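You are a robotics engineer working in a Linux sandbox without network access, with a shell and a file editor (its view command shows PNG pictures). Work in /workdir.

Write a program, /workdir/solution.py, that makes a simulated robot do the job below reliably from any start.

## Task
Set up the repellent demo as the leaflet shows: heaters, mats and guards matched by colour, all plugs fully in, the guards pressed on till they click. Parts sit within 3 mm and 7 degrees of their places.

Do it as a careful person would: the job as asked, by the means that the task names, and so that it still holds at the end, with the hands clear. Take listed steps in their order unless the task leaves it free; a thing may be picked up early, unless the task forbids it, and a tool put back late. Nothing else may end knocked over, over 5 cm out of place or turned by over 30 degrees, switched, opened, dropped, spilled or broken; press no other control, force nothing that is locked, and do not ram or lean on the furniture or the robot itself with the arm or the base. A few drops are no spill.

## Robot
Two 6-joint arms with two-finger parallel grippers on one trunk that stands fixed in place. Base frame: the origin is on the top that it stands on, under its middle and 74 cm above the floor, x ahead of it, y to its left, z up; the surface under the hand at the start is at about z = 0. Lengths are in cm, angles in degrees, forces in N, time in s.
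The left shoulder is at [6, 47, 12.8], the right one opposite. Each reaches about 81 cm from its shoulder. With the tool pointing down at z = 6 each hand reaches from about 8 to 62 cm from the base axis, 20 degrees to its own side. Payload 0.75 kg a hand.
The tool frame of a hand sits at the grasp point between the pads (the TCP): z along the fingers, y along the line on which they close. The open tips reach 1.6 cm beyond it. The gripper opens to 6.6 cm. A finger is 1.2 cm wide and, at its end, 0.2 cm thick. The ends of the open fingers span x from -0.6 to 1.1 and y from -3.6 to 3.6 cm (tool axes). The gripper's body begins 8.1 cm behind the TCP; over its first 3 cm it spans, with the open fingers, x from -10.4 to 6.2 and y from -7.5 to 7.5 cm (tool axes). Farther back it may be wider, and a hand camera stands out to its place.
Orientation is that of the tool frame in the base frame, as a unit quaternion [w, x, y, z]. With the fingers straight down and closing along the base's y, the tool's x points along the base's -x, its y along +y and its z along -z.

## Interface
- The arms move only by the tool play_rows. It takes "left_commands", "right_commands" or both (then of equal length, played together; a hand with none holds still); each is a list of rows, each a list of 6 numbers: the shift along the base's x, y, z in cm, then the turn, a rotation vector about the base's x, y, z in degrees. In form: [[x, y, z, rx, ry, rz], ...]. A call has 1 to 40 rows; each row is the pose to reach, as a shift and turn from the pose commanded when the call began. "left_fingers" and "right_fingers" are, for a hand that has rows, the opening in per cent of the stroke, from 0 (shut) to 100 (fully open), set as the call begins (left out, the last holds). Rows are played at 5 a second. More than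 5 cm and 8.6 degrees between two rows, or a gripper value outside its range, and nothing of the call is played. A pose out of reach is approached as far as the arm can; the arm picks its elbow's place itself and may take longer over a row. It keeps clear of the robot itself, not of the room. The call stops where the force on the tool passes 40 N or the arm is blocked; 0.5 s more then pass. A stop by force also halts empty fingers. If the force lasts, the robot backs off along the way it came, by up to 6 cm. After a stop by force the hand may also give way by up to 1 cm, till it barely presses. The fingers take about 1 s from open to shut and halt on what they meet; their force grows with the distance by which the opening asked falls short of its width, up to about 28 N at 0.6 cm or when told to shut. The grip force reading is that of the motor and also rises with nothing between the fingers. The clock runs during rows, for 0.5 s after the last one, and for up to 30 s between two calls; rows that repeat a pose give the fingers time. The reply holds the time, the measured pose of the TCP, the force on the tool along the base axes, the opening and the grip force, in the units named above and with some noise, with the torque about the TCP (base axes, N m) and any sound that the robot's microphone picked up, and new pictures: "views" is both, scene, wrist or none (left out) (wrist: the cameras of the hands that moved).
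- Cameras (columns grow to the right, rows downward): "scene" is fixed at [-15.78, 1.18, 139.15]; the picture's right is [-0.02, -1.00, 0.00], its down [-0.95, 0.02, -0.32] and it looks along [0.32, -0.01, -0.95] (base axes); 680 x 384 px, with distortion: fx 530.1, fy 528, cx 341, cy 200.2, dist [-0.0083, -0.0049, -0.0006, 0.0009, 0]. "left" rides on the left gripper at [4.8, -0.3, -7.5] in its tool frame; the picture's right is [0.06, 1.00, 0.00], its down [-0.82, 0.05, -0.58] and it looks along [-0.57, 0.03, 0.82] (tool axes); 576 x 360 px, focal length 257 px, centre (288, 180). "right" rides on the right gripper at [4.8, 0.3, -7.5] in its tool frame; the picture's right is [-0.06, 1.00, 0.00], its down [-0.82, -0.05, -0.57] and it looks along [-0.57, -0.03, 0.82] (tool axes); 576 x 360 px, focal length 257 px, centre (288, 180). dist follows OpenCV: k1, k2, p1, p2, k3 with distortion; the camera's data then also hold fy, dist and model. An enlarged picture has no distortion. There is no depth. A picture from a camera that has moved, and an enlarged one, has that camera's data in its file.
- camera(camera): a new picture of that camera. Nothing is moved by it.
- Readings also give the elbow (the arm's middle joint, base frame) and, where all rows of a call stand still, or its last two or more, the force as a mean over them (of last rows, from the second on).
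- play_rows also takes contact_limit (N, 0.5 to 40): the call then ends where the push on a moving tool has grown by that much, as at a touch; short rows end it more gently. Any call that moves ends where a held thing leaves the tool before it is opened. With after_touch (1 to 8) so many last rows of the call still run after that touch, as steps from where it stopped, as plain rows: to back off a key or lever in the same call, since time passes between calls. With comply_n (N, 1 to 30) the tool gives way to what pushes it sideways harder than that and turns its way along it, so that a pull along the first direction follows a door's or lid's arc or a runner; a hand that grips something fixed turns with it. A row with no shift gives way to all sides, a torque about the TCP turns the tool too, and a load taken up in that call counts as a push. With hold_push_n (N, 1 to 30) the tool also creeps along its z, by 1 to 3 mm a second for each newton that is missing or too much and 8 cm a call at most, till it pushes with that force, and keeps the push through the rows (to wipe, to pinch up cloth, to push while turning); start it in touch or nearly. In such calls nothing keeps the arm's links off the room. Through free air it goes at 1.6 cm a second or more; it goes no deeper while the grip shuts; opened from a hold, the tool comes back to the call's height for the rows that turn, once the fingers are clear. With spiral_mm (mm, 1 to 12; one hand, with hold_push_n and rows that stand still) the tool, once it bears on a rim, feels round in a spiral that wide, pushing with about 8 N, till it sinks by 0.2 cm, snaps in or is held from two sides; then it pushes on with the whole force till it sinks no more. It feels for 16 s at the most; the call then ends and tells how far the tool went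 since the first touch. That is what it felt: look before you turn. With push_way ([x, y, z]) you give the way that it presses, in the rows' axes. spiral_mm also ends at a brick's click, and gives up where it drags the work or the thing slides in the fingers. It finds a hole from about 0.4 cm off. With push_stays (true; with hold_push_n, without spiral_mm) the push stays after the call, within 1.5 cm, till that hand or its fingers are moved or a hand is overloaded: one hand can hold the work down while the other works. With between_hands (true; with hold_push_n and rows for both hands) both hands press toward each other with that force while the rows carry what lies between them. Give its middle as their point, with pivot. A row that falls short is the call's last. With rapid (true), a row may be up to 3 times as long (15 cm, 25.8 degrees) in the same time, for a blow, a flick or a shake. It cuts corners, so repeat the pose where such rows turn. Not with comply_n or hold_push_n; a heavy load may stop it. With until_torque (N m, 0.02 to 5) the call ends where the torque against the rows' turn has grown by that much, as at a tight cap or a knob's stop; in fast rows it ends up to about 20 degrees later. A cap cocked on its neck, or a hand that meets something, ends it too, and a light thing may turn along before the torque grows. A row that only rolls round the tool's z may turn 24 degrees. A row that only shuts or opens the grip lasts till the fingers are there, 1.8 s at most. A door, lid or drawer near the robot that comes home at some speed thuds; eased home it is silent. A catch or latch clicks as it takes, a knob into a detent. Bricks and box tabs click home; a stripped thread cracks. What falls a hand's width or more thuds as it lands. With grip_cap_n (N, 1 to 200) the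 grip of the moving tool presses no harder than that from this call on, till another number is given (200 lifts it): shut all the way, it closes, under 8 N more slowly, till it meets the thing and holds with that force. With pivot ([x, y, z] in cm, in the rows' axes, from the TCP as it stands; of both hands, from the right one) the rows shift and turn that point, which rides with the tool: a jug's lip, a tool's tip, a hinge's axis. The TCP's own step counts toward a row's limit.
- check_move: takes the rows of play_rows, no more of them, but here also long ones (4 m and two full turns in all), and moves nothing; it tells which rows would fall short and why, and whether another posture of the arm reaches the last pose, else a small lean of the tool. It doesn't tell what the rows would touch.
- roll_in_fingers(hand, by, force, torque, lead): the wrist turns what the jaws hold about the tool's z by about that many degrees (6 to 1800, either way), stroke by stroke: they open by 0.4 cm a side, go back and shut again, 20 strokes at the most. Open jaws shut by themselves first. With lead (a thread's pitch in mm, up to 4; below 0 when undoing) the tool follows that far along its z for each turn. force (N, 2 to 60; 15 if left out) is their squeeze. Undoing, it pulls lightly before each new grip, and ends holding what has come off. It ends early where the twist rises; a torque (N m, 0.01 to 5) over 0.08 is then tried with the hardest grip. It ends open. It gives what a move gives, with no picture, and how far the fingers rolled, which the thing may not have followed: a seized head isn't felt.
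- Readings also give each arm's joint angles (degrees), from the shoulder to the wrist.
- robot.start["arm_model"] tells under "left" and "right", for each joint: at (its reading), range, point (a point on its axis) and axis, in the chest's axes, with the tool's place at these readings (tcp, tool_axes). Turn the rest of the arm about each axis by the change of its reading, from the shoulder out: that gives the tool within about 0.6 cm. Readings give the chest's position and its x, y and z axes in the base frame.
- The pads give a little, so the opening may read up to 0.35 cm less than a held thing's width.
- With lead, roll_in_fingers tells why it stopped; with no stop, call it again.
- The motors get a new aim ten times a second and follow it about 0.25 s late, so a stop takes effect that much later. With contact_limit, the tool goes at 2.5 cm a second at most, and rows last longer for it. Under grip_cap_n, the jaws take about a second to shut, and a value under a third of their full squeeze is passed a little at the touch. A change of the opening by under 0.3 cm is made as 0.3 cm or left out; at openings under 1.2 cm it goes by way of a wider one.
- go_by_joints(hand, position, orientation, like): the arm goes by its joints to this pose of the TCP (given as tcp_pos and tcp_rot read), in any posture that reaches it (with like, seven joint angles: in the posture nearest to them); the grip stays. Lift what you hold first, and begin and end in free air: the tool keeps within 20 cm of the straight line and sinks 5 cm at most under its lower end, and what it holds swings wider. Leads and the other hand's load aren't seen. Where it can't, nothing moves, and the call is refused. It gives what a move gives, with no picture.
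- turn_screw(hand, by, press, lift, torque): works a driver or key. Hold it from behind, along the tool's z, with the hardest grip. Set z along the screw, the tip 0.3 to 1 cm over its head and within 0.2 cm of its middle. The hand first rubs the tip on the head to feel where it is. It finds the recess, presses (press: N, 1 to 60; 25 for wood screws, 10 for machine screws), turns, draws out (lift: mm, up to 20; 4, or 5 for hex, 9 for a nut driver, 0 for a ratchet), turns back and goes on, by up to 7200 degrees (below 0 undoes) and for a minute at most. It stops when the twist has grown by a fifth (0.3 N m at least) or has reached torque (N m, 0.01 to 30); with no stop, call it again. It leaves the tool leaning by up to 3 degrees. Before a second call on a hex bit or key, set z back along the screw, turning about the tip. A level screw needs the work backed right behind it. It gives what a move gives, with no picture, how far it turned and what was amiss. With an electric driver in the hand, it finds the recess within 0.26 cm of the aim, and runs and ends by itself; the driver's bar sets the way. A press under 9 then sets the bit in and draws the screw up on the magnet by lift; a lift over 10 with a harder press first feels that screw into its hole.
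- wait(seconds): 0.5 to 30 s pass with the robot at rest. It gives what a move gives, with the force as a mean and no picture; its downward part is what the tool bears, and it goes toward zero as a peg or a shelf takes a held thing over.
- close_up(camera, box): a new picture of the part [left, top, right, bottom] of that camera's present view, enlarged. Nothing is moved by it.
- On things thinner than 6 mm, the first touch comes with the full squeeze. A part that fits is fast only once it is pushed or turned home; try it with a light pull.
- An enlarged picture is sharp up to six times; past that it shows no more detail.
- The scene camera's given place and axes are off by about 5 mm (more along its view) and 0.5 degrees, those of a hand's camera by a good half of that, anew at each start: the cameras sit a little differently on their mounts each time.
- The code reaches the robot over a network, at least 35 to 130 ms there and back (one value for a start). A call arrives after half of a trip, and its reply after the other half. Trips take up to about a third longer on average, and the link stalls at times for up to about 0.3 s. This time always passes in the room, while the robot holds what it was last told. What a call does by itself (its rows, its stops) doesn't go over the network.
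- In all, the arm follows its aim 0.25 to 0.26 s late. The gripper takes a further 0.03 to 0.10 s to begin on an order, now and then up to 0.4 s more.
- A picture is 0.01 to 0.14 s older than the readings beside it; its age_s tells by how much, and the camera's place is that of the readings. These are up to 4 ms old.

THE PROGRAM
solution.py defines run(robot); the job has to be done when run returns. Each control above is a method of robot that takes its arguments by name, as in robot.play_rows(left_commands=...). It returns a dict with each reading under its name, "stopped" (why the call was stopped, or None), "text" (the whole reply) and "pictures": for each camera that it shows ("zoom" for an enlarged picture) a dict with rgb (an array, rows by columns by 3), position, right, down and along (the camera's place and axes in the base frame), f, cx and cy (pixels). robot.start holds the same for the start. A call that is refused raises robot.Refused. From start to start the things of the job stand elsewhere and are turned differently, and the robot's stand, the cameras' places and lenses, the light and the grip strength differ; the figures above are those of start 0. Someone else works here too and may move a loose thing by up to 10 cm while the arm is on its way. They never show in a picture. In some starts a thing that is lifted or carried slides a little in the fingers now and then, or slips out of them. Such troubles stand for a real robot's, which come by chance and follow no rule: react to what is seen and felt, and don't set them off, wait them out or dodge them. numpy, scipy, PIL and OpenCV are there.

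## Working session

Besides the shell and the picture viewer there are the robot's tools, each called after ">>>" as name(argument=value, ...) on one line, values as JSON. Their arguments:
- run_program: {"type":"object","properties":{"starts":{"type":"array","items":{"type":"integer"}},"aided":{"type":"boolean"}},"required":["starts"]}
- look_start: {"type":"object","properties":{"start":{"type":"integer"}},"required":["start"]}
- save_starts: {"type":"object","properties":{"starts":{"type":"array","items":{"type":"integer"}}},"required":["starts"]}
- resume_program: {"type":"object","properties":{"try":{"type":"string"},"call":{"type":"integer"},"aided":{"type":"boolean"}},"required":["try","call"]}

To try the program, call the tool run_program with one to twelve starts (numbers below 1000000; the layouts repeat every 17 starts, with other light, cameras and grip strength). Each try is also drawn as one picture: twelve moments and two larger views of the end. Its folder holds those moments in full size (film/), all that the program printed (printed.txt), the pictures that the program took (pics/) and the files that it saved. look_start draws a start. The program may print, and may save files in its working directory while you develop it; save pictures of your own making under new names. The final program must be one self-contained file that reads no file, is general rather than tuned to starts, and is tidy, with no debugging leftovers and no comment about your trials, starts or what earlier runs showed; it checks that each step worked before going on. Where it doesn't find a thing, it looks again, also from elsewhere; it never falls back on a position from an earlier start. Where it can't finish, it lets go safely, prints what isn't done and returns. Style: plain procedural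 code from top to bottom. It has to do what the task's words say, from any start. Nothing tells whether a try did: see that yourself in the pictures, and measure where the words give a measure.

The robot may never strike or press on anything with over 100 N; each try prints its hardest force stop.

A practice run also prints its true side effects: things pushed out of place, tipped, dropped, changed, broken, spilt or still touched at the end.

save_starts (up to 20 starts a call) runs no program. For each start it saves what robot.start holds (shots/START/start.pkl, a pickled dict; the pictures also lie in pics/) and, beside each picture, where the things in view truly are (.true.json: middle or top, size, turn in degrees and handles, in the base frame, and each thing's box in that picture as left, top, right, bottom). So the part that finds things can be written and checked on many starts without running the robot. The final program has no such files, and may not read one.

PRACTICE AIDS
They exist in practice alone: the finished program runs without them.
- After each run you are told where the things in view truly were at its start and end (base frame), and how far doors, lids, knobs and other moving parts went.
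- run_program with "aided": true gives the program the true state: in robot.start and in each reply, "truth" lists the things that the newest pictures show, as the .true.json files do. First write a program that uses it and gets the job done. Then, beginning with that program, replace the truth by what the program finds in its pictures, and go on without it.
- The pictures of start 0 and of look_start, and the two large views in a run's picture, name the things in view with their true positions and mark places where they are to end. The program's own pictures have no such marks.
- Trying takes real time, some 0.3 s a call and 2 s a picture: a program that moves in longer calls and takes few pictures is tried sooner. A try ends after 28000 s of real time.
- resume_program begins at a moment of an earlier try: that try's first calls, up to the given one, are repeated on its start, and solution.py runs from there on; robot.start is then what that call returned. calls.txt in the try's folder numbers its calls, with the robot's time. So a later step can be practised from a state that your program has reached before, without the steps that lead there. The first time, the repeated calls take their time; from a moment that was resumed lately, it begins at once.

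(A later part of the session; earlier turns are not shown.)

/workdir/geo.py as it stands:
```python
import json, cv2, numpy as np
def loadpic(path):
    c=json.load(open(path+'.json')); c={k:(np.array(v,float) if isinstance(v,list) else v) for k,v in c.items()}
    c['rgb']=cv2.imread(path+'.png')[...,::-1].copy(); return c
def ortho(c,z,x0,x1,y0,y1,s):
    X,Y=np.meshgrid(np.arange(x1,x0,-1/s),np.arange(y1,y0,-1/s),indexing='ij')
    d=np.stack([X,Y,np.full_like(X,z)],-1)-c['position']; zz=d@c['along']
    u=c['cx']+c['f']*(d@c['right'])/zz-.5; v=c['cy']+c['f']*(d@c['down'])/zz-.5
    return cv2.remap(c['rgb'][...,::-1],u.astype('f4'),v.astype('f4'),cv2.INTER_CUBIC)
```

```bash
cd /workdir && cat src/50_plan* src/60_handle*; ls runs/040_start103/pics | tail -3
```

```text
# ---------------------------------------------------------------- planning the grasps

# How far each kind of thing sinks from its first touch to its seat.
SINK = {"cover": BLADE, "heater": BLADE, "mat": 2.0, "guard": 0.8, "card": 1.7}
# How high over its seat each kind of thing is clear of what it is fitted to.
ABOVE = {**SINK, "guard": 2.5}
# Pinches: the thing's axis that the fingers close on, its width there, the point between them,
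# how far the fingertips go past that point, and a price for the less handy ones.
PINCHES = {
    "cover": [(Y, 0.8, (0, 0, 1.25), 0.4, 0), (X, 2.6, (0, 0, 1.25), 0.4, 1),
              (X, 3.6, (0, 0, 0.15), 0.4, 4), (Y, 3.2, (0, 0, 0.15), 0.4, 4)],
    "heater": [(Y, 5.2, (0, 0, 2), 0.8, 0), (X, 4.4, (0, 0, 2), 0.8, 0.5),
               (Y, 5.2, (0, 0, 1.8), -0.6, 3), (X, 4.4, (0, 0, 1.8), -0.8, 3),
               (Z, 3.4, (0, 1.7, 1.7), 0, 4), (Z, 3.4, (0, -1.7, 1.7), 0, 4)],
    "mat": [(Y, 0.3, (0, 0, 3.2), 0.35, 0)],
    "guard": [(Y, 1.8, (0, 0, 1.9), 0.45, 0), (X, 3.6, (0, 0, 1.9), 0.4, 0), (Z, 2.9, (0, 0, 1.45), 0.4, 3),
              (Y, 1.8, (0, 0, 0.8), 0.45, 6), (X, 3.6, (0, 0, 0.8), 0.4, 6)],
    "card": [(Y, 0.3, (0, 0, 11.3), 0.9, 0)],
}
# The own directions that may point up when a thing is set down on the table.
RESTS = {
    "cover": [(s * x, s * y, z) for x, y, z in ((0, 0.76, 0.65), (0.81, 0, 0.59), (0.95, 0, -0.3), (0, 0.8, -0.6))
              for s in (-1, 1)],
    "heater": [X, -X, Y, -Y],
    "guard": [Z, Y, -Y],
}


def kind_of(name):
    return name.split()[-1]


def on_board(name):
    """The thing's place in the board's frame."""
    kind = kind_of(name)
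    if kind == "card":
        return shift(0, RAIL_Y, RAIL_TOP - SINK[kind])
    height = STRIP_TOP + (COLLAR_TOP - SINK[kind] if kind in ("mat", "guard") else 0)
    return shift(SOCKETS["spare" if kind == "cover" else name.split()[0]], 0, height)


def places(name):
    """The poses in which the thing is in its place."""
    return [STATE["things"]["board"] @ on_board(name) @ flip for flip in FLIPS[:1 if name == "card" else 2]]


def lies_flat(name):
    return kind_of(name) == "mat" and abs(STATE["things"][name][2, 1]) > 0.97


def odd_pinches(name):
    """Pinches all over a thing, for where it lies too cramped for the handy ones; for a fallen mat, just over its long edges."""
    if lies_flat(name):
        return [(X, 2.2, (0, aside, 3), 0.3, 8) for aside in (-0.7, 0.7)]
    spots = {(k, 2 * b["half"][k], *(b["middle"] + np.maximum(b["half"] - 0.55, 0) * np.roll([0, u, v], k)))
             for b in MODELS[name]["boxes"][:2] for k, u, v in itertools.product(range(3), (-1, 0, 1), (-1, 0, 1))}
    return [(np.eye(3)[k], width, point, 0.3, 8) for k, width, *point in sorted(spots) if width < 5.3]


def grasps(name, pinches, gape, step):
    """The ways for a hand to hold a thing, each with the tool's pose in the thing's frame.

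    The fingers open wider than the thing by the gape, and the tool's pitch is varied by the step.
    """
    itself, found = boxes_of([(MODELS[name], np.eye(4))]), []
    for (axis, width, point, past, price), pitch, roll in itertools.product(pinches, range(0, 360, step), (0, 180)):
        ahead = X if axis[2] else -Z
        square = frame(np.cross(axis, ahead), axis, ahead, np.zeros(3))
        G = shift(*point) @ turn(axis, pitch) @ square @ turn(Z, roll) @ shift(-0.3, 0, past - 1.6)
        opening = min(width + gape, 6.6)
        sweep = np.vstack([placed(G @ shift(z=-back), hand_balls(apart))
                           for back, apart in ((0, width + 0.3), (0, opening), (1.5, opening))])
        if clearances(sweep, itself, -np.inf).min() > 0.05 and (past > 0.2 or pitch % 15 == 0):
            grasp = {"pose": G, "width": width, "opening": opening, "price": price, "tilt": angle(G[:3, 2], -Z)}
            found += [{**grasp, "hand": hand} for hand in HANDS]
    return found


def strain(hand, T, opening, room, rise):
    """A price for having the tool at this pose and for coming to it; infinite where that can't be done."""
    if T[2, 2] > -0.45:
        return np.inf
    fingers, least = hand_balls(opening)[:2 * len(FINGER)], np.full(3, np.inf)
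    for pose in (T, T @ shift(z=-3.5), raised(T, rise), T @ shift(z=-1.75)):
        joints = joints_for(hand, pose)
        least = np.minimum(least, [spare(joints), clearances(placed(pose, fingers), room).min(), np.inf])
        least[2] = min(least[2], arm_clearance(hand, joints, PALM, room)) if (least[:2] > (2, 0.1)).all() else 0
        if least[2] < 0.5:
            return np.inf
    failures = sum((np.array(gap(T, failed)) < (3, 22)).all() for failed in STATE["failed"])
    return (np.array([6, 0.4, 2]) / least).sum() + 4 * failures ** 2


def price_at(pose, grasp, rooms):
    """The price of taking a thing from this pose, or of putting it there, with a grasp."""
    return strain(grasp["hand"], pose @ grasp["pose"], grasp["opening"], rooms[grasp["hand"]], 3.5)


def cheapest(pose, options, key, rooms, bar):
    """Of grasps sorted by one of their prices, the one for which that and its price at this pose add up to least, under the bar."""
    best = None
    for grasp in options:
        if grasp[key] + 1 >= bar:
            break
        price = grasp[key] + price_at(pose, grasp, rooms)
        if price < bar:
            bar, best = price, grasp
    return bar, best


def price_the_fit(name, grasp, rooms):
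    """Note in a grasp the price of fitting the thing to its place with it, and the thing's pose there."""
    hand, rise, goals = grasp["hand"], ABOVE[kind_of(name)] + 1.4, places(name)
    prices = [strain(hand, T @ grasp["pose"], grasp["width"] + 1, rooms[hand], rise) if grasp["tilt"] < 56 else np.inf
              for T in goals]
    grasp.update(fit=min(prices) + (grasp["tilt"] / 25) ** 2 + grasp["price"], seat=goals[np.argmin(prices)])


def stops(name, more_ups=()):
    """Poses in which the thing may be set down on its way: on free parts of the table, or a mat in a free slot."""
    kind = kind_of(name)
    if kind == "mat":
        return [T for other in STEPS if kind_of(other) == "mat" and other not in STATE["done"] + [name] for T in places(other)]
    spots = np.array(list(itertools.product(range(12, 50, 4), range(-36, 37, 4), [9], [0])), float)
    room = surroundings("left", [name], alone=True)
    free = clearances(spots, {**room, "half": room["half"] + np.tile([0, 0, 9], len(room["radius"]))})
    chosen = []
    for spot in spots[np.argsort(np.abs(spots[:, 1]) / 12 - np.minimum(free, 8))]:
        if free[(spots == spot).all(1)][0] > 5 and all(np.linalg.norm(spot - other) > 11 for other in chosen):
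            chosen.append(spot)
    return resting(name, [spot[:3] for spot in chosen[:7]], upended([*RESTS[kind], *more_ups], 30)) if kind in RESTS else []


def moves_with(name, options, waysides):
    """The moves that these grasps allow, straight to the thing's place or to one of the waysides, each with its price."""
    rooms = {hand: surroundings(hand, [name], alone=True) for hand in HANDS}
    for grasp in options:
        price_the_fit(name, grasp, rooms)
        grasp["take"] = price_at(STATE["things"][name], grasp, rooms) + grasp["price"]
    moves = [(grasp["take"] + grasp["fit"] - grasp["price"], grasp, grasp["seat"], True) for grasp in options]
    moves = [move for move in moves if move[0] < np.inf]
    firsts, seconds = (sorted(options, key=lambda grasp: grasp[key]) for key in ("take", "fit"))
    for stop in waysides:
        bar = min([move[0] for move in moves], default=np.inf) - 3
        first, grasp = cheapest(stop, firsts, "take", rooms, bar - 2)
        if grasp:
            second, regrasp = cheapest(stop, seconds, "fit", rooms, bar - first)
            second = second if regrasp else 50 + abs(stop[1, 3]) + angle(stop[:3, 2], Z)
            moves.append((first + second + 3, grasp, stop, False))
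    return moves


def plan(name):
    """The next move for a thing: a grasp, the pose to take it to, and whether that is its place."""
    handy = grasps(name, PINCHES[kind_of(name)], 3.7 if name == "card" else 1.8, 5)
    moves = moves_with(name, handy, stops(name))
    if not moves:
        moves = moves_with(name, handy + grasps(name, odd_pinches(name), 1.0, 10), stops(name, [STATE["things"][name][2, :3]]))
    if not moves:
        raise Trouble(f"there is no way to take the {name}")
    STATE["price"] = min(move[0] for move in moves)  #DBG
    return min(moves, key=lambda move: move[0])[1:]


# ---------------------------------------------------------------- handling

TIP = np.array([0.3, 0, 1.6])
# Where a thing is pinched, in the tool's frame, and how far it may shift and turn there.
PINCH, PINCH_SLACK = shift(0.3, 0, 1.1), (0.2, 0.1, 0.2, 0.5, 3, 0.5)
CLICKING = ("cover", "heater", "guard")
# Where the shut fingers can press on a thing, in its own frame.
TOPS = {"cover": (0, 0, 1.9), "heater": (0, 1.4, HEATER_TOP), "guard": (0, 0, 2.9)}


def refit(model, starts, views, slack, others, reach=16, about=np.eye(4)):
    """The best fit of a model near one of the given poses."""
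    fits = [fit(model, start, views, slack, (10, 5, 3), others, T, about)
            for T in starts for start in [T] + [slide(model, T, view, reach, others) for view in views]]
    return max(fits, key=worth)


def confirm(hand, name):
    """Look at a thing that lies before the hand, and correct its pose."""
    things = STATE["things"]
    view = look(hand, apply(things[name], outer_points(name)), 40)
    slack = (0.4, 0.4, 0.4, 0.2, 0.2, 2) if things[name][2, 2] > 0.999 else (0.4, 0.4, 0.4, 1, 1, 1)
    middle = shift(*MODELS[name]["boxes"][0]["middle"])
    reach = int(min(36, 0.8 * view["focal"][0] / gap(view["pose"], things[name] @ middle)[0]))
    found = refit(MODELS[name], [things[name]], [view], slack, occluders(name), reach, middle)
    print("   confirm", view["id"], round(found["share"], 2), row_between(things[name], found["pose"]))  #DBG
    if found["share"] < 0.5 or found["count"] < 12:
        raise Trouble(f"the {name} is not where it was")
    things[name] = found["pose"]


def holding(hand):
    """Whether the fingers still have what they took."""
    arm = ARMS[hand]
    return bool(arm["load"]) and arm["opening"] > arm["grasp"]["width"] - min(0.6, 0.75 * arm["grasp"]["width"])


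def check_hold(hand):
    if not holding(hand):
        raise Trouble(f"the {ARMS[hand]['load']} slipped out of the fingers")


def squared(grip, grasp):
    """A thing's pose in the tool's frame, set midway between the pads and flat against them."""
    return inv(grasp["pose"] @ pose_of(six_of(inv(grip @ grasp["pose"])) * [1, 0, 1, 0, 1, 0]))


def take(hand, name, grasp):
    """Pick a thing up."""
    arm, things = ARMS[hand], STATE["things"]
    make_room(hand)
    set_fingers(hand, grasp["opening"])
    before = things[name] @ grasp["pose"] @ shift(z=-3.5)
    travel(hand, stand_off(hand, before, [before @ shift(z=-3.5), raised(before, 3)]))
    confirm(hand, name)
    glide(hand, things[name] @ grasp["pose"] @ shift(z=-3.5))
    confirm(hand, name)
    goal = things[name] @ grasp["pose"]
    for back, within in ((2.5, 0.2), (0.7, 0.15)):
        glide(hand, goal @ shift(z=-back))
        settle(hand, goal @ shift(z=-back), TIP, within, 3)
    settle(hand, goal, TIP)
    print("   at grasp", miss_at(hand, goal, TIP), arm["force"])  #DBG
    if np.linalg.norm(miss_at(hand, goal, TIP)[:3]) > 0.5:
        raise Trouble(f"the fingers met something on their way to the {name}")
    if lies_flat(name):
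        lower(hand, goal, TIP, -1)
    play(hand, [arm["aim"]] * 8, 0)
    print("   closed", arm["opening"], miss_at(hand, goal, TIP), arm["force"])  #DBG
    if abs(arm["opening"] - grasp["width"] + 0.1) > min(0.45, grasp["width"] / 2):
        set_fingers(hand, grasp["opening"])
        raise Trouble(f"the {name} was not gripped as planned")
    arm.update(load=name, grasp=grasp, origin=things[name], grip=squared(inv(tool_pose(hand)) @ things.pop(name), grasp))
    for height in (0.8, 2, 3.5):
        glide(hand, raised(goal, height), 0.3)
    print("   lifted", arm["opening"], arm["force"])  #DBG
    check_hold(hand)


def insight(name, pose, view):
    """What a view tells about a thing's pose, as an inverse covariance; the camera's own place is not quite sure."""
    slope = visible_edges(MODELS[name], pose, view, occluders(name))["slope"]
    sharpness = 16 * slope.T @ slope / (len(slope) + 30)
    return sharpness @ np.linalg.inv(np.eye(6) + np.diag([0.04, 0.04, 0.04, 0.3, 0.3, 0.3]) ** 2 @ sharpness)


def post_watch(hand, views):
    """Bring the other hand to where its camera adds most to the views of the held thing's foot; tells whether it got there."""
    arm, watcher, tool = ARMS[hand], other_hand(hand), tool_pose(hand)
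    name, pose = arm["load"], tool @ arm["grip"]
    points = outer_points(name)
    lowest = points[points[:, 2] < points[:, 2].min() + 0.01]
    feet = np.array([np.r_[axis, np.radians(np.cross(p, axis))] for p in lowest for axis in (X, Y)])
    known = stiffness_of(PINCH_SLACK, inv(arm["grip"]) @ PINCH) + sum(insight(name, pose, view) for view in views)
    palm, spot, choices = boxes_of([], placed(tool, PALM)), pose[:3, 3] + Z, []
    for T in [T for distance in (20, 27, 35) for T in viewpoints(watcher, spot, distance, (38, 53, 68), (-40, 0, 40))]:
        view = view_from(watcher, T)
        view["blind"] = view["blind"].copy()
        mask_fingers(view, tool, arm["opening"])
        eye = view["pose"][:3, 3]
        new = all(angle(eye - spot, earlier["pose"][:3, 3] - spot) > 30 for earlier in views[1:])
        if new and clearances(np.linspace([*spot, 1], [*eye, 1], 20), palm).min() > 0:
            choices.append((np.trace(feet @ np.linalg.solve(known + insight(name, pose, view), feet.T)) / len(feet), T))
    for _, T in sorted(choices, key=lambda item: item[0])[:8]:
        way = route(watcher, T, 4)
        if way:
            print("    post", round(_ ** 0.5, 3), view_from(watcher, T)["pose"][:3, 3] - spot)  #DBG
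            follow(watcher, way)
            return True
    return False


def assembly():
    """The board and the heaters in it, as one shape."""
    boxes, patches = list(BOARD["boxes"]), list(BOARD["patches"])
    for name in [name for name in STATE["done"] if kind_of(name) == "heater"]:
        boxes += [{**b, "middle": apply(on_board(name), b["middle"])} for b in MODELS[name]["boxes"][:2]]
        patches += [{**p, "middle": apply(on_board(name), p["middle"])} for p in MODELS[name]["patches"]]
    return shape(boxes, patches, spacing=0.25)


def view_of_seat(camera, name, pose, seat):
    """A view of a thing at its seat, with the camera's place corrected by how it sees the board."""
    things, other = STATE["things"], other_hand(camera)
    view = look(camera, np.vstack([apply(pose, outer_points(name)), apply(seat, 5 * unit(DIRECTIONS))]), 25)
    if apply(inv(view["pose"]), tool_pose(other)[:3, 3])[2] > 12:
        mask_fingers(view, tool_pose(other), ARMS[other]["opening"])
    others = [(MODELS[thing], T) for thing, T in {**things, name: pose}.items()
              if thing != "board" and (kind_of(thing) != "heater" or thing not in STATE["done"])]
    found = refit(assembly(), [things["board"]], [view], (0.3, 0.3, 0.3, 0.4, 0.4, 0.4), others, 30, inv(things["board"]) @ seat)
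    print("    host", view["id"], round(found["share"], 2), round(found["count"]), row_between(seat, found["pose"] @ inv(things["board"]) @ seat))  #DBG
    view["fix"] = things["board"] @ inv(found["pose"])
    view["pose"] = view["fix"] @ view["pose"]
    view["tools"] = {hand: tool_pose(hand) for hand in HANDS}
    return view


def watch(hand, seat):
    """Views of the held thing over its seat, from its own hand and from up to two places of the other."""
    arm = ARMS[hand]
    views = [view_of_seat(hand, arm["load"], tool_pose(hand) @ arm["grip"], seat)]
    while len(views) < 3 and post_watch(hand, views):
        views.append(view_of_seat(other_hand(hand), arm["load"], tool_pose(hand) @ arm["grip"], seat))
    return views


def sight(hand, views, seat):
    """See how the held thing stands to its seat; gives the pose of the tool that would have it there.

    An arm at rest creeps, so each view is moved along with the tool to where that is now.
    """
    arm = ARMS[hand]
    check_hold(hand)
    name, grip = arm["load"], squared(arm["grip"], arm["grasp"])
    tool, pinch = views[0]["fix"] @ tool_pose(hand), inv(grip) @ PINCH
    views = [{**view, "pose": tool @ inv(views[0]["fix"] @ view["tools"][hand]) @ view["pose"]} for view in views]
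    gripped = [tool @ shift(y=aside) @ grip for aside in (-0.13, 0, 0.13)]
    found = refit(MODELS[name], gripped, views, PINCH_SLACK, occluders(name), 16, pinch)
    if found["share"] < 0.66:
        slid = [tool @ PINCH @ turn(Y, degrees) @ shift(z=out) @ inv(pinch)
                for degrees in range(-24, 25, 8) for out in (-0.5, 0, 0.5)]
        other = refit(MODELS[name], slid, views, PINCH_SLACK, occluders(name), 24, pinch)
        found = other if worth(other) > worth(found) + 0.08 else found
    print("    held", round(found["share"], 2), round(found["count"]), "slid", six_of(inv(tool @ PINCH) @ found["pose"] @ pinch), "off", row_between(seat, found["pose"]))  #DBG
    STATE.setdefault("dbg", []).append((name, "board", [(v["id"], v["pose"]) for v in views], found["pose"], STATE["things"]["board"]))  #DBG
    if found["share"] > 0.4:
        arm["grip"] = inv(tool) @ found["pose"]
    return inv(views[0]["fix"]) @ seat @ inv(arm["grip"])


def lower(hand, goal, point, guided):
    """Go down in small steps till something resists, and give the height that is left over the goal.

    Under the height from which the thing is guided by its seat, the tool is no longer steered sideways.
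    """
    for _ in range(40):
        miss = miss_at(hand, goal, point)
        if miss[2] > 1 or ARMS[hand]["force"][2] > TOUCH:
            break
        nudge(hand, np.r_[0.3 * miss[:2] * (-miss[2] > guided), -0.15, 0, 0, 0], point)
        print("     lower", miss_at(hand, goal, point), ARMS[hand]["force"])  #DBG
    return -miss_at(hand, goal, point)[2]


def ease(hand, point):
    """Take most of the pressure off what the tool bears on, without pulling at it."""
    for _ in range(8):
        if ARMS[hand]["force"][2] > TOUCH:
            bear(hand, point, TOUCH - 3)


def push(hand, point, most):
    """Press down, harder and harder up to a force, till a click is heard; then ease off."""
    start, force = apply(tool_pose(hand), point), TOUCH
    for _ in range(16):
        sunk = (start - apply(tool_pose(hand), point))[2]
        if clicked() or sunk > 1.2 or ARMS[hand]["force"][2] > most - 1:
            break
        force = min(max(force, ARMS[hand]["force"][2]) + 4, most + 1)
        reply = bear(hand, point, force)
        print("     push", round(force), round(sunk, 2), ARMS[hand]["force"], reply.get("heard"))  #DBG
        if reply["stopped"]:
            break
    ease(hand, point)


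def let_go(hand):
    """Open the fingers and back away from the thing."""
    arm = ARMS[hand]
    STATE["things"][arm["load"]] = tool_pose(hand) @ arm["grip"]
    arm["load"] = None
    play(hand, [arm["aim"]] * 5, min(arm["grasp"]["width"] + 1.2, 6.6))
    glide(hand, raised(tool_pose(hand) @ shift(z=-1.2), 2.4), 0.4)


def set_down(hand, pose):
    """Put the held thing on the table."""
    goal = pose @ inv(ARMS[hand]["grip"])
    travel(hand, stand_off(hand, raised(goal, 3.5), [raised(goal, 5)]), 0.7)
    check_hold(hand)
    glide(hand, raised(goal, 1.8))
    settle(hand, raised(goal, 1.0), TIP, 0.15)
    lower(hand, goal, TIP, 0.3)
    check_hold(hand)
    let_go(hand)


def enter(hand, goal, point):
    """Lower the held thing into its seat, trying round about where it meets the rim; tells whether it went in."""
    arm = ARMS[hand]
    kind = kind_of(arm["load"])
    settle(hand, raised(goal, ABOVE[kind] + 0.8), point, 0.15)
    first = RANDOM.uniform(0, 360)
    for count, aside in enumerate((0, 0, 0.1, 0.1, 0.13, 0.16, 0.2)):
        aim = shift(*apply(turn(Z, first + 137.5 * count), aside * X)) @ goal
        hover(hand, raised(aim, SINK[kind] + 0.45), point)
        clear = arm["aim"]
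        if lower(hand, aim, point, SINK[kind] - 0.2) < SINK[kind] - 0.4 or clicked():
            return True
        print("  blocked", arm["load"], miss_at(hand, goal, point))  #DBG
        check(hand, play(hand, [raised(clear, height) for height in (0, 0.5, 0)]))
    return False


def insert(hand, seat):
    """Fit the held thing into a seat on the board and let go of it; gives the cameras that see it."""
    arm = ARMS[hand]
    name = arm["load"]
    kind, goal = kind_of(name), seat @ inv(arm["grip"])
    over = raised(goal, ABOVE[kind] + 1.4)
    travel(hand, stand_off(hand, over, [raised(over, 1.8), raised(over, 1)]), 0.7)
    for _ in range(3):
        check_hold(hand)
        glide(hand, raised(goal, ABOVE[kind] + 1.4))
        views = watch(hand, seat)
        cameras = [hand, other_hand(hand)][:len(views)]
        goal = sight(hand, views, seat)
        point = apply(arm["grip"], outer_points(name)[:, 2].min() * Z)
        if enter(hand, goal, point):
            goal = sight(hand, [view_of_seat(camera, name, tool_pose(hand) @ arm["grip"], seat) for camera in cameras], seat)
            miss = miss_at(hand, goal, point)
            if clicked() or (-miss[2] < SINK[kind] - 0.35 and np.linalg.norm(miss[:2]) < 0.65 and np.linalg.norm(miss[3:]) < 7):
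                push(hand, point, HARDEST if kind in CLICKING else TOUCH + 4)
                let_go(hand)
                return cameras
        print("  not in", name)  #DBG
        ease(hand, point)
        glide(hand, raised(tool_pose(hand), max(ABOVE[kind] + 0.7 + miss_at(hand, goal, point)[2], 0.5)), 0.3)
    raise Trouble(f"the {name} doesn't go in")


def press(name, seat):
    """Press a thing home with the shut fingers; gives the camera that sees it."""
    rooms = {hand: surroundings(hand, [name], alone=True) for hand in HANDS}
    choices = [(hand, lean, seat @ flip @ shift(*TOPS[kind_of(name)]) @ turn(Z, yaw) @ turn(Y, 180 - lean) @ shift(*-TIP))
               for hand in HANDS for flip in FLIPS[:2] for yaw in range(0, 360, 30) for lean in range(-45, 46, 15)]
    prices = [strain(hand, T, 0, rooms[hand], 3.5) + (lean / 15) ** 2 for hand, lean, T in choices]
    if min(prices) == np.inf:
        raise Trouble(f"there is no way to press the {name}")
    hand, _, goal = choices[np.argmin(prices)]
    make_room(hand)
    set_fingers(hand, 0)
    travel(hand, stand_off(hand, raised(goal, 3.5), [raised(goal, 5)]))
    glide(hand, raised(goal, 2))
    goal = inv(view_of_seat(hand, name, seat, seat)["fix"]) @ goal
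    settle(hand, raised(goal, 0.8), TIP, 0.12)
    lower(hand, goal, TIP, 0.2)
    push(hand, TIP, HARDEST + 2)
    glide(hand, raised(tool_pose(hand), 3.5), 0.4)
    return [hand]


def height_in_seat(name, seat, cameras):
    """How far a thing that has been let go of is seen to stand above its seat."""
    views = [view_of_seat(camera, name, seat, seat) for camera in cameras]
    found = refit(MODELS[name], [seat, raised(seat, 0.6)], views, (0.1, 0.1, 0.3, 1.5, 1.5, 1.5), occluders(name))
    off = row_between(seat, found["pose"])
    print("  seated", name, round(found["share"], 2), off, clicked())  #DBG
    STATE.setdefault("dbg", []).append((name, "board", [(v["id"], v["pose"]) for v in views], found["pose"], STATE["things"]["board"]))  #DBG
    if found["share"] < 0.45 or np.linalg.norm(off[:2]) > 0.4 or np.linalg.norm(off[3:]) > 7:
        raise Trouble(f"the {name} is not seen in its seat")
    STATE["things"][name] = raised(seat, max(off[2], 0))
    return off[2]


def bring(name):
    """Take a thing to its place, by way of other places where it has to be gripped anew.

    Gives its pose there and the cameras that see it.
    """
    for _ in range(4):
        if not any(arm["load"] for arm in ARMS.values()):
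            hand = locate(name)
            for seat in places(name):
                if (np.array(gap(seat, STATE["things"][name])) < (0.5, 8)).all():
                    return seat, [hand]
            grasp, goal, final = STATE["move"] = plan(name)
            print(" plan", name, grasp["hand"], "width", grasp["width"], "tilt", round(grasp["tilt"]), "final", final, round(STATE["price"], 1), "call", len(LOG))  #DBG
            STATE["tried"] = STATE["things"][name] @ grasp["pose"]
            take(grasp["hand"], name, grasp)
        grasp, goal, final = STATE["move"]
        STATE["tried"] = goal @ grasp["pose"]
        if final:
            return goal, insert(grasp["hand"], goal)
        (insert if kind_of(name) == "mat" else set_down)(grasp["hand"], goal)
    raise Trouble(f"the {name} could not be brought within reach of its place")


def place(name):
    """Fit a thing to the board, and make sure by ear or by eye that it is fully in."""
    seat, cameras = bring(name)
    if not clicked():
        height = height_in_seat(name, seat, cameras)
        if kind_of(name) in CLICKING:
            print("no click", name)  #DBG
            cameras = press(name, seat)
            height = 0 if clicked() else height_in_seat(name, seat, cameras)
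        if height > (0.08 if kind_of(name) in CLICKING else 0.25):
            raise Trouble(f"the {name} is not fully in")
    STATE["things"][name] = seat
    STATE["done"].append(name)
967_zoom.png
971_zoom.json
971_zoom.png
```

```bash
cd /workdir && ls runs/040_start103/pics | sort -n | tail -6; tail -12 runs/040_start103/calls.txt | cut -c1-200; cat tmp/h.py; cat dev.py | head -60; cat exp/drop.py exp/none.py; cat build; grep -h "review" runs/035_*/trace.txt | awk '{print $3,$4,$5,$6}' | grep cover
```

```text
1255_zoom.json
1255_zoom.png
1257_zoom.json
1257_zoom.png
1264_left.json
1264_left.png
1192 1839.2 s play_rows
1193 1840.3 s wait
1194 1840.4 s close_up
1195 1841.6 s wait
1196 1841.7 s close_up
1197 1843.7 s play_rows
1198 1851.4 s play_rows
1199 1853.1 s play_rows
1200 1860.0 s play_rows
1201 1866.1 s play_rows
1202 1867.1 s wait
1203 1867.2 s camera
from dev import *
class R: pass
def load(run,call):
    r=R(); r.start=pickle.load(open('shots/9/start.pkl','rb')); set_up(r)
    S,lens,scene=pickle.load(open(run+'/snap.pkl','rb'))
    arms,st=S[min(call,len(S)-1)]
    for h in HANDS: ARMS[h].update(arms[h]); ARMS[h]['lens']=lens[h]
    STATE.update(st); STATE['scene']=scene
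import json, glob, pickle, sys, time
for _f in sorted(glob.glob('/workdir/src/*.py')): exec(compile(open(_f).read(),_f,'exec'))
from geo import loadpic
from mont import mont
np.set_printoptions(precision=2,suppress=True,linewidth=200)
def lv(path):
    p=loadpic(path); return make_view(p,camera_pose(p))
def draw(view,items,s=2,crop=None):
    im=cv2.resize(np.clip(view['rgb'][...,::-1]*140,0,255).astype('u1'),None,fx=s,fy=s,interpolation=cv2.INTER_CUBIC)
    b=cv2.resize(view['blind'],None,fx=s,fy=s,interpolation=cv2.INTER_NEAREST)>0
    im[b,0]=np.minimum(im[b,0].astype(int)+60,255)
    allp=[]
    for it in items:
        m,T=it[:2]; e=visible_edges(m,T,view,it[2] if len(it)>2 else ())
        if not len(e['index']): continue
        off,sc=edge_scores(m,e,view,3); f=(np.minimum(sc/.4,1)/(1+(off/1.3)**4)).max(1)
        for p,q in zip(e['pixel'],f):
            cv2.circle(im,tuple(np.round(((p+.5)*s-.5)*16).astype(int)),16,(0,255,0) if q>.5 else (0,0,255),-1,cv2.LINE_AA,4)
        allp.append(e['pixel'])
    if crop and allp:
        a=np.vstack(allp)*s; c=(a.max(0)+a.min(0))/2; h=max((a.max(0)-a.min(0)).max()/2*crop,20)
        im=cv2.getRectSubPix(im,(int(2*h),int(2*h)),tuple(c))
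    return im
def bundle(build,par,free,obs,iters=6,slack=(5,5,5,20,20,20),reach=4):
    """obs: list of [T,view]; jointly refines poses and named parameters"""
    par=dict(par)
    for it in range(iters):
        m=build(par); H=np.eye(len(free))/.3**2; g=np.zeros(len(free)); res=[]
        ms=[build({**par,k:par[k]+1e-4}) for k in free]
        for o in obs:
            T,v=o[:2]; r=fit(m,T,[v],slack,(reach,3),o[2] if len(o)>2 else ()); T=o[0]=r['pose']
            e=visible_edges(m,T,v,o[2] if len(o)>2 else ()); off,sc=edge_scores(m,e,v,reach); w=max(1.,reach*.7**(it+1))
            me=sc**2/(1+(off/w)**2)**2; b=me.argmax(1); rows=np.arange(len(b)); W=me[rows,b]; d=off[rows,b]; i=e['index']
            D=np.zeros((len(i),len(free)))
            for j,m2 in enumerate(ms):
                if m2['point'].shape!=m['point'].shape: continue
                D[:,j]=(((m2['point'][i]-m['point'][i])*e['slope'][:,:3]).sum(1)+(m2['radius'][i]-m['radius'][i])*np.linalg.norm(e['slope'][:,:3],axis=1))/1e-4
            J=e['slope']; A=J.T@(W[:,None]*J)+np.diag(1/np.square(slack)); B=J.T@(W[:,None]*D); Ai=np.linalg.inv(A)
            H+=D.T@(W[:,None]*D)-B.T@Ai@B; g+=D.T@(W*d)-B.T@Ai@(J.T@(W*d)); res.append((r['share'],np.sqrt((W*d*d).sum()/(W.sum()+1e-9))))
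        dx=np.linalg.solve(H,g)
        for k,x in zip(free,dx): par[k]+=x
    sd=np.sqrt(np.diag(np.linalg.inv(H)))
    print(' '.join(f'{k}={par[k]:.3f}({s:.3f})' for k,s in zip(free,sd))); print('share,rms',np.array(res).T)
    return par
def rp(r,h):
    q=r[h+'_tcp_rot']; T=shift(*r[h+'_tcp_pos']); T[:3,:3]=Rotation.from_quat([q[1],q[2],q[3],q[0]]).as_matrix(); return T
def reload_view(v):
    w=make_view(dict(rgb=np.clip(v['rgb'].astype('f4')*120,0,255),f=v['focal'][0],cx=v['centre'][0]+.5,cy=v['centre'][1]+.5),v['pose']); w['blind']=v['blind']; w['tool']=v.get('tool'); return w
def shots(run):
    S,tr,b=pickle.load(open(run+'/shots.pkl','rb')); return [(t,reload_view(v)) for t,h,v in S],tr,b
def views(run): return pickle.load(open(run+'/views.pkl','rb'))
def getview(d):
    v=make_view({**d['pic'],'rgb':cv2.imdecode(d['pic']['rgb'],1)},d['pose']); v['cam']='scene'
    for h,a in d['arms'].items():
        ARMS[h].update(a)
    for h,a in d['arms'].items():
        if np.linalg.norm(tool_pose(h)[:3,3]-d['pose'][:3,3])<11: mask_fingers(v,tool_pose(h),a['opening']); v['tool']=tool_pose(h); v['cam']=h
    STATE['things']=dict(d['things']); v['robot']=robot_balls(v['cam']); return v
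def truth(run):
    out={}

_watch=watch; DROPPED=set()
def watch(hand, seat):
    name=ARMS[hand]["load"]
    if name not in DROPPED:
        DROPPED.add(name)
        set_fingers(hand, min(ARMS[hand]["opening"]+1.0,6.6)); 
        w=ARMS[hand]["grasp"]["width"]; ARMS[hand]["grasp"]={**ARMS[hand]["grasp"],"width":9}
        print(" DROP",name)
        raise Trouble("test drop of "+name)
    return _watch(hand, seat)
def main(robot):
    set_up(robot)
    attempt(calibrate); attempt(survey)
    for name in STEPS:
        need={"mat":"heater","guard":"mat"}.get(kind_of(name))
        if need and name.split()[0]+" "+need not in STATE["done"]: continue
        if not attempt(place, name): print("FAILED",name); attempt(clear_hands)
    attempt(clear_hands); attempt(review)
    print([n for n in STEPS if n not in STATE["done"]])
#!/bin/bash
# ./build final | ./build [exp file]
if [ "$1" = final ]; then cat src/*.py | grep -v '#DBG' > solution.py; else cat src/*.py $1 exp/log.py > solution.py; fi
python3 -m py_compile solution.py && wc -l solution.py
166 cover 0.72 0.99
154 cover 0.68 0.99
176 cover 0.5 0.99
161 cover 0.77 0.99
164 cover 0.7 0.99
162 cover 0.79 0.99
158 cover 0.73 0.99
192 cover 0.74 0.99
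162 cover 0.73 0.99
154 cover 0.85 0.99
162 cover 0.8 0.99
163 cover 0.78 0.99
```

View /workdir/runs/040_start103/pics/1264_left.png

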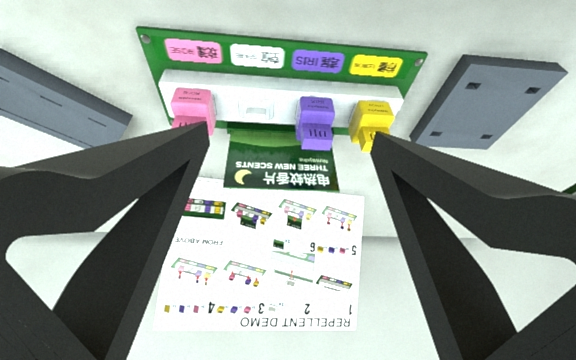

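```bash
cd /workdir && cat tmp/t36.py tmp/t41.py; cat src/30_kin.py; grep -n "DROP card" -A12 runs/039_start85/trace.txt | cut -c1-160; grep -n "DROP card" -A8 runs/039_start87/trace.txt | cut -c1-160
```

```text
exec(open('tmp/h.py').read())
run=sys.argv[1]; V=views(run); call=int(sys.argv[2]); load(run,call); th=dict(STATE['things'])
for n,T in th.items(): print(n,six_of(T))
ims=[]
for i in map(int,sys.argv[3:]):
    v=getview(V[i])
    ims.append(cv2.resize(draw(v,[(MODELS[n],T,[]) for n,T in th.items() if n!='unseen'],s=2),(640,400),interpolation=cv2.INTER_AREA))
while len(ims)%2: ims.append(ims[0]*0)
cv2.imwrite('tmp/a.png',np.vstack([np.hstack(ims[i:i+2]) for i in range(0,len(ims),2)]))
exec(open('tmp/h.py').read())
run=sys.argv[1]; V=views(run)
ims=[cv2.resize(cv2.imdecode(V[int(i)]['pic']['rgb'],1)[...,::-1],(640,400),interpolation=cv2.INTER_CUBIC) for i in sys.argv[2:]]
while len(ims)%2: ims.append(ims[0]*0)
cv2.imwrite('tmp/a.png',np.vstack([np.hstack(ims[i:i+2]) for i in range(0,len(ims),2)]))


# ---------------------------------------------------------------- the arms' geometry

STATE = {}
ARMS = {hand: {} for hand in HANDS}
JOINT_AXES = (Z, Y, Y, Z, Y, Z)
STICTION = np.array([0.2, 1.1, 0.45, 0.25, 0.25, 0.25])
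STIFFNESS = np.array([150, 300, 300, 35, 105, 25])
JOINT_RANGE = np.array([[-170, 170], [-88, 77], [26, 163], [-171, 171], [14, 122], [-172, 172]])


def other_hand(hand):
    return HANDS[hand == "left"]


def forward(hand, joints):
    """The tool's pose at these joint angles."""
    arm = ARMS[hand]
    T = shift(*arm["shoulder"])
    for axis, degrees, length in zip(JOINT_AXES, joints, arm["links"]):
        T = T @ turn(axis, degrees) @ shift(z=length)
    return T


def inverse(hand, T):
    """The joint angles, elbow up, that bring the tool to this pose or as near as they can."""
    arm = ARMS[hand]
    _, upper, fore, _, _, tool = arm["links"]
    wrist = T[:3, 3] - tool * T[:3, 2] - arm["shoulder"]
    bend = np.arccos(np.clip((wrist @ wrist - upper ** 2 - fore ** 2) / (2 * upper * fore), -1, 1))
    lean = np.arctan2(np.hypot(*wrist[:2]), wrist[2]) - np.arctan2(fore * np.sin(bend), upper + fore * np.cos(bend))
    waist = np.arctan2(wrist[1], wrist[0])
    R = (turn(Y, -np.degrees(lean + bend)) @ turn(Z, -np.degrees(waist)) @ T)[:3, :3]
    return np.degrees([waist, lean, bend, np.arctan2(R[1, 2], R[0, 2]), np.arccos(np.clip(R[2, 2], -1, 1)),
                       np.arctan2(R[2, 1], -R[2, 0])])


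def true_pose(hand, joints):
    """Where the tool truly is when the motors read these angles."""
    arm = ARMS[hand]
    return forward(hand, joints + arm["bias"][:6]) @ shift(*arm["bias"][6:])


def joints_for(hand, T):
    """What the motors have to read for the tool to be truly at this pose."""
    arm = ARMS[hand]
    return inverse(hand, T @ shift(*-arm["bias"][6:])) - arm["bias"][:6]


def spare(joints):
    """How many degrees the tightest joint has to spare, with the wrist kept well off the waist's axis."""
    return min((joints - JOINT_RANGE[:, 0]).min(), (JOINT_RANGE[:, 1] - joints).min(), 2 * joints[1] + joints[2] - 24)


def leeway(hand, T):
    """Below zero, the pose is out of reach."""
    return spare(joints_for(hand, T))


def read_pose(reply, hand):
    w, x, y, z = reply[hand + "_tcp_rot"]
    return frame(*Rotation.from_quat([x, y, z, w]).as_matrix().T, reply[hand + "_tcp_pos"])


def note(reply):
    """Keep what a reply tells about the arms, and what was heard."""
    STATE["heard"] += str(reply.get("heard") or "")
    for hand, arm in ARMS.items():
        if hand + "_tcp_pos" in reply:
            arm["read"] = read_pose(reply, hand)
            joints = inverse(hand, arm["read"])
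            arm["drag"] = np.clip(arm["drag"] - joints + arm.get("joints", joints), -STICTION, STICTION)
            arm["joints"] = joints
            arm["opening"] = reply[hand + "_gripper_width"]
            arm["force"] = np.array(reply[hand + "_ft_force"], float)
    return reply


def clicked():
    """Whether, in this step, more things were heard to click home than to come loose."""
    heard = STATE["heard"]
    return heard.count("snap") + heard.count("click") > heard.count("pop")


def tool_pose(hand):
    return true_pose(hand, ARMS[hand]["joints"])


def set_up(robot):
    STATE.update(robot=robot, things={}, leads={}, done=[], heard="", failed=[])
    start = robot.start
    for hand, arm in ARMS.items():
        model = start["arm_model"][hand]
        shoulder, elbow, wrist, tcp = np.array([model["point"][1], model["point"][3], model["point"][5], model["tcp"]])
        upper, fore, tool = np.linalg.norm([elbow - shoulder, wrist - elbow, tcp - wrist], axis=1)
        arm.update(shoulder=shoulder + start["chest position"], links=(0, upper, fore, 0, 0, tool), bias=np.zeros(9),
                   aim=read_pose(start, hand), mount=np.eye(4), drag=np.zeros(6), load=None)
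    note(start)
683:[2989]  DROP card
684-[2989] Trouble: test drop of card.
685-[2989] Trouble: the right arm has no free way.
686-[2989] Trouble: the right arm has no free way.
687-[2989] Trouble: the right arm has no free way.
688-[2989] Trouble: the right arm has no free way.
689-[2989] Trouble: the right arm has no free way.
690-[2989] Trouble: the right arm has no free way.
691-[2989] FAILED card
692-[2989] Trouble: the right arm has no free way.
693-[2989] Trouble: the right arm has no free way.
694-[2989] Trouble: the right arm has no free way.
695-[2989] Trouble: the right arm has no free way.
405:[1652]  DROP card
406-[1652] Trouble: test drop of card.
407-[1652] Trouble: the right arm has no free way.
408-[1652] Trouble: the right arm has no free way.
409-[1652] Trouble: the right arm has no free way.
410-[1652] Trouble: the right arm has no free way.
411-[1652] Trouble: the right arm has no free way.
412-[1652] Trouble: the right arm has no free way.
413-[1652] FAILED card
```

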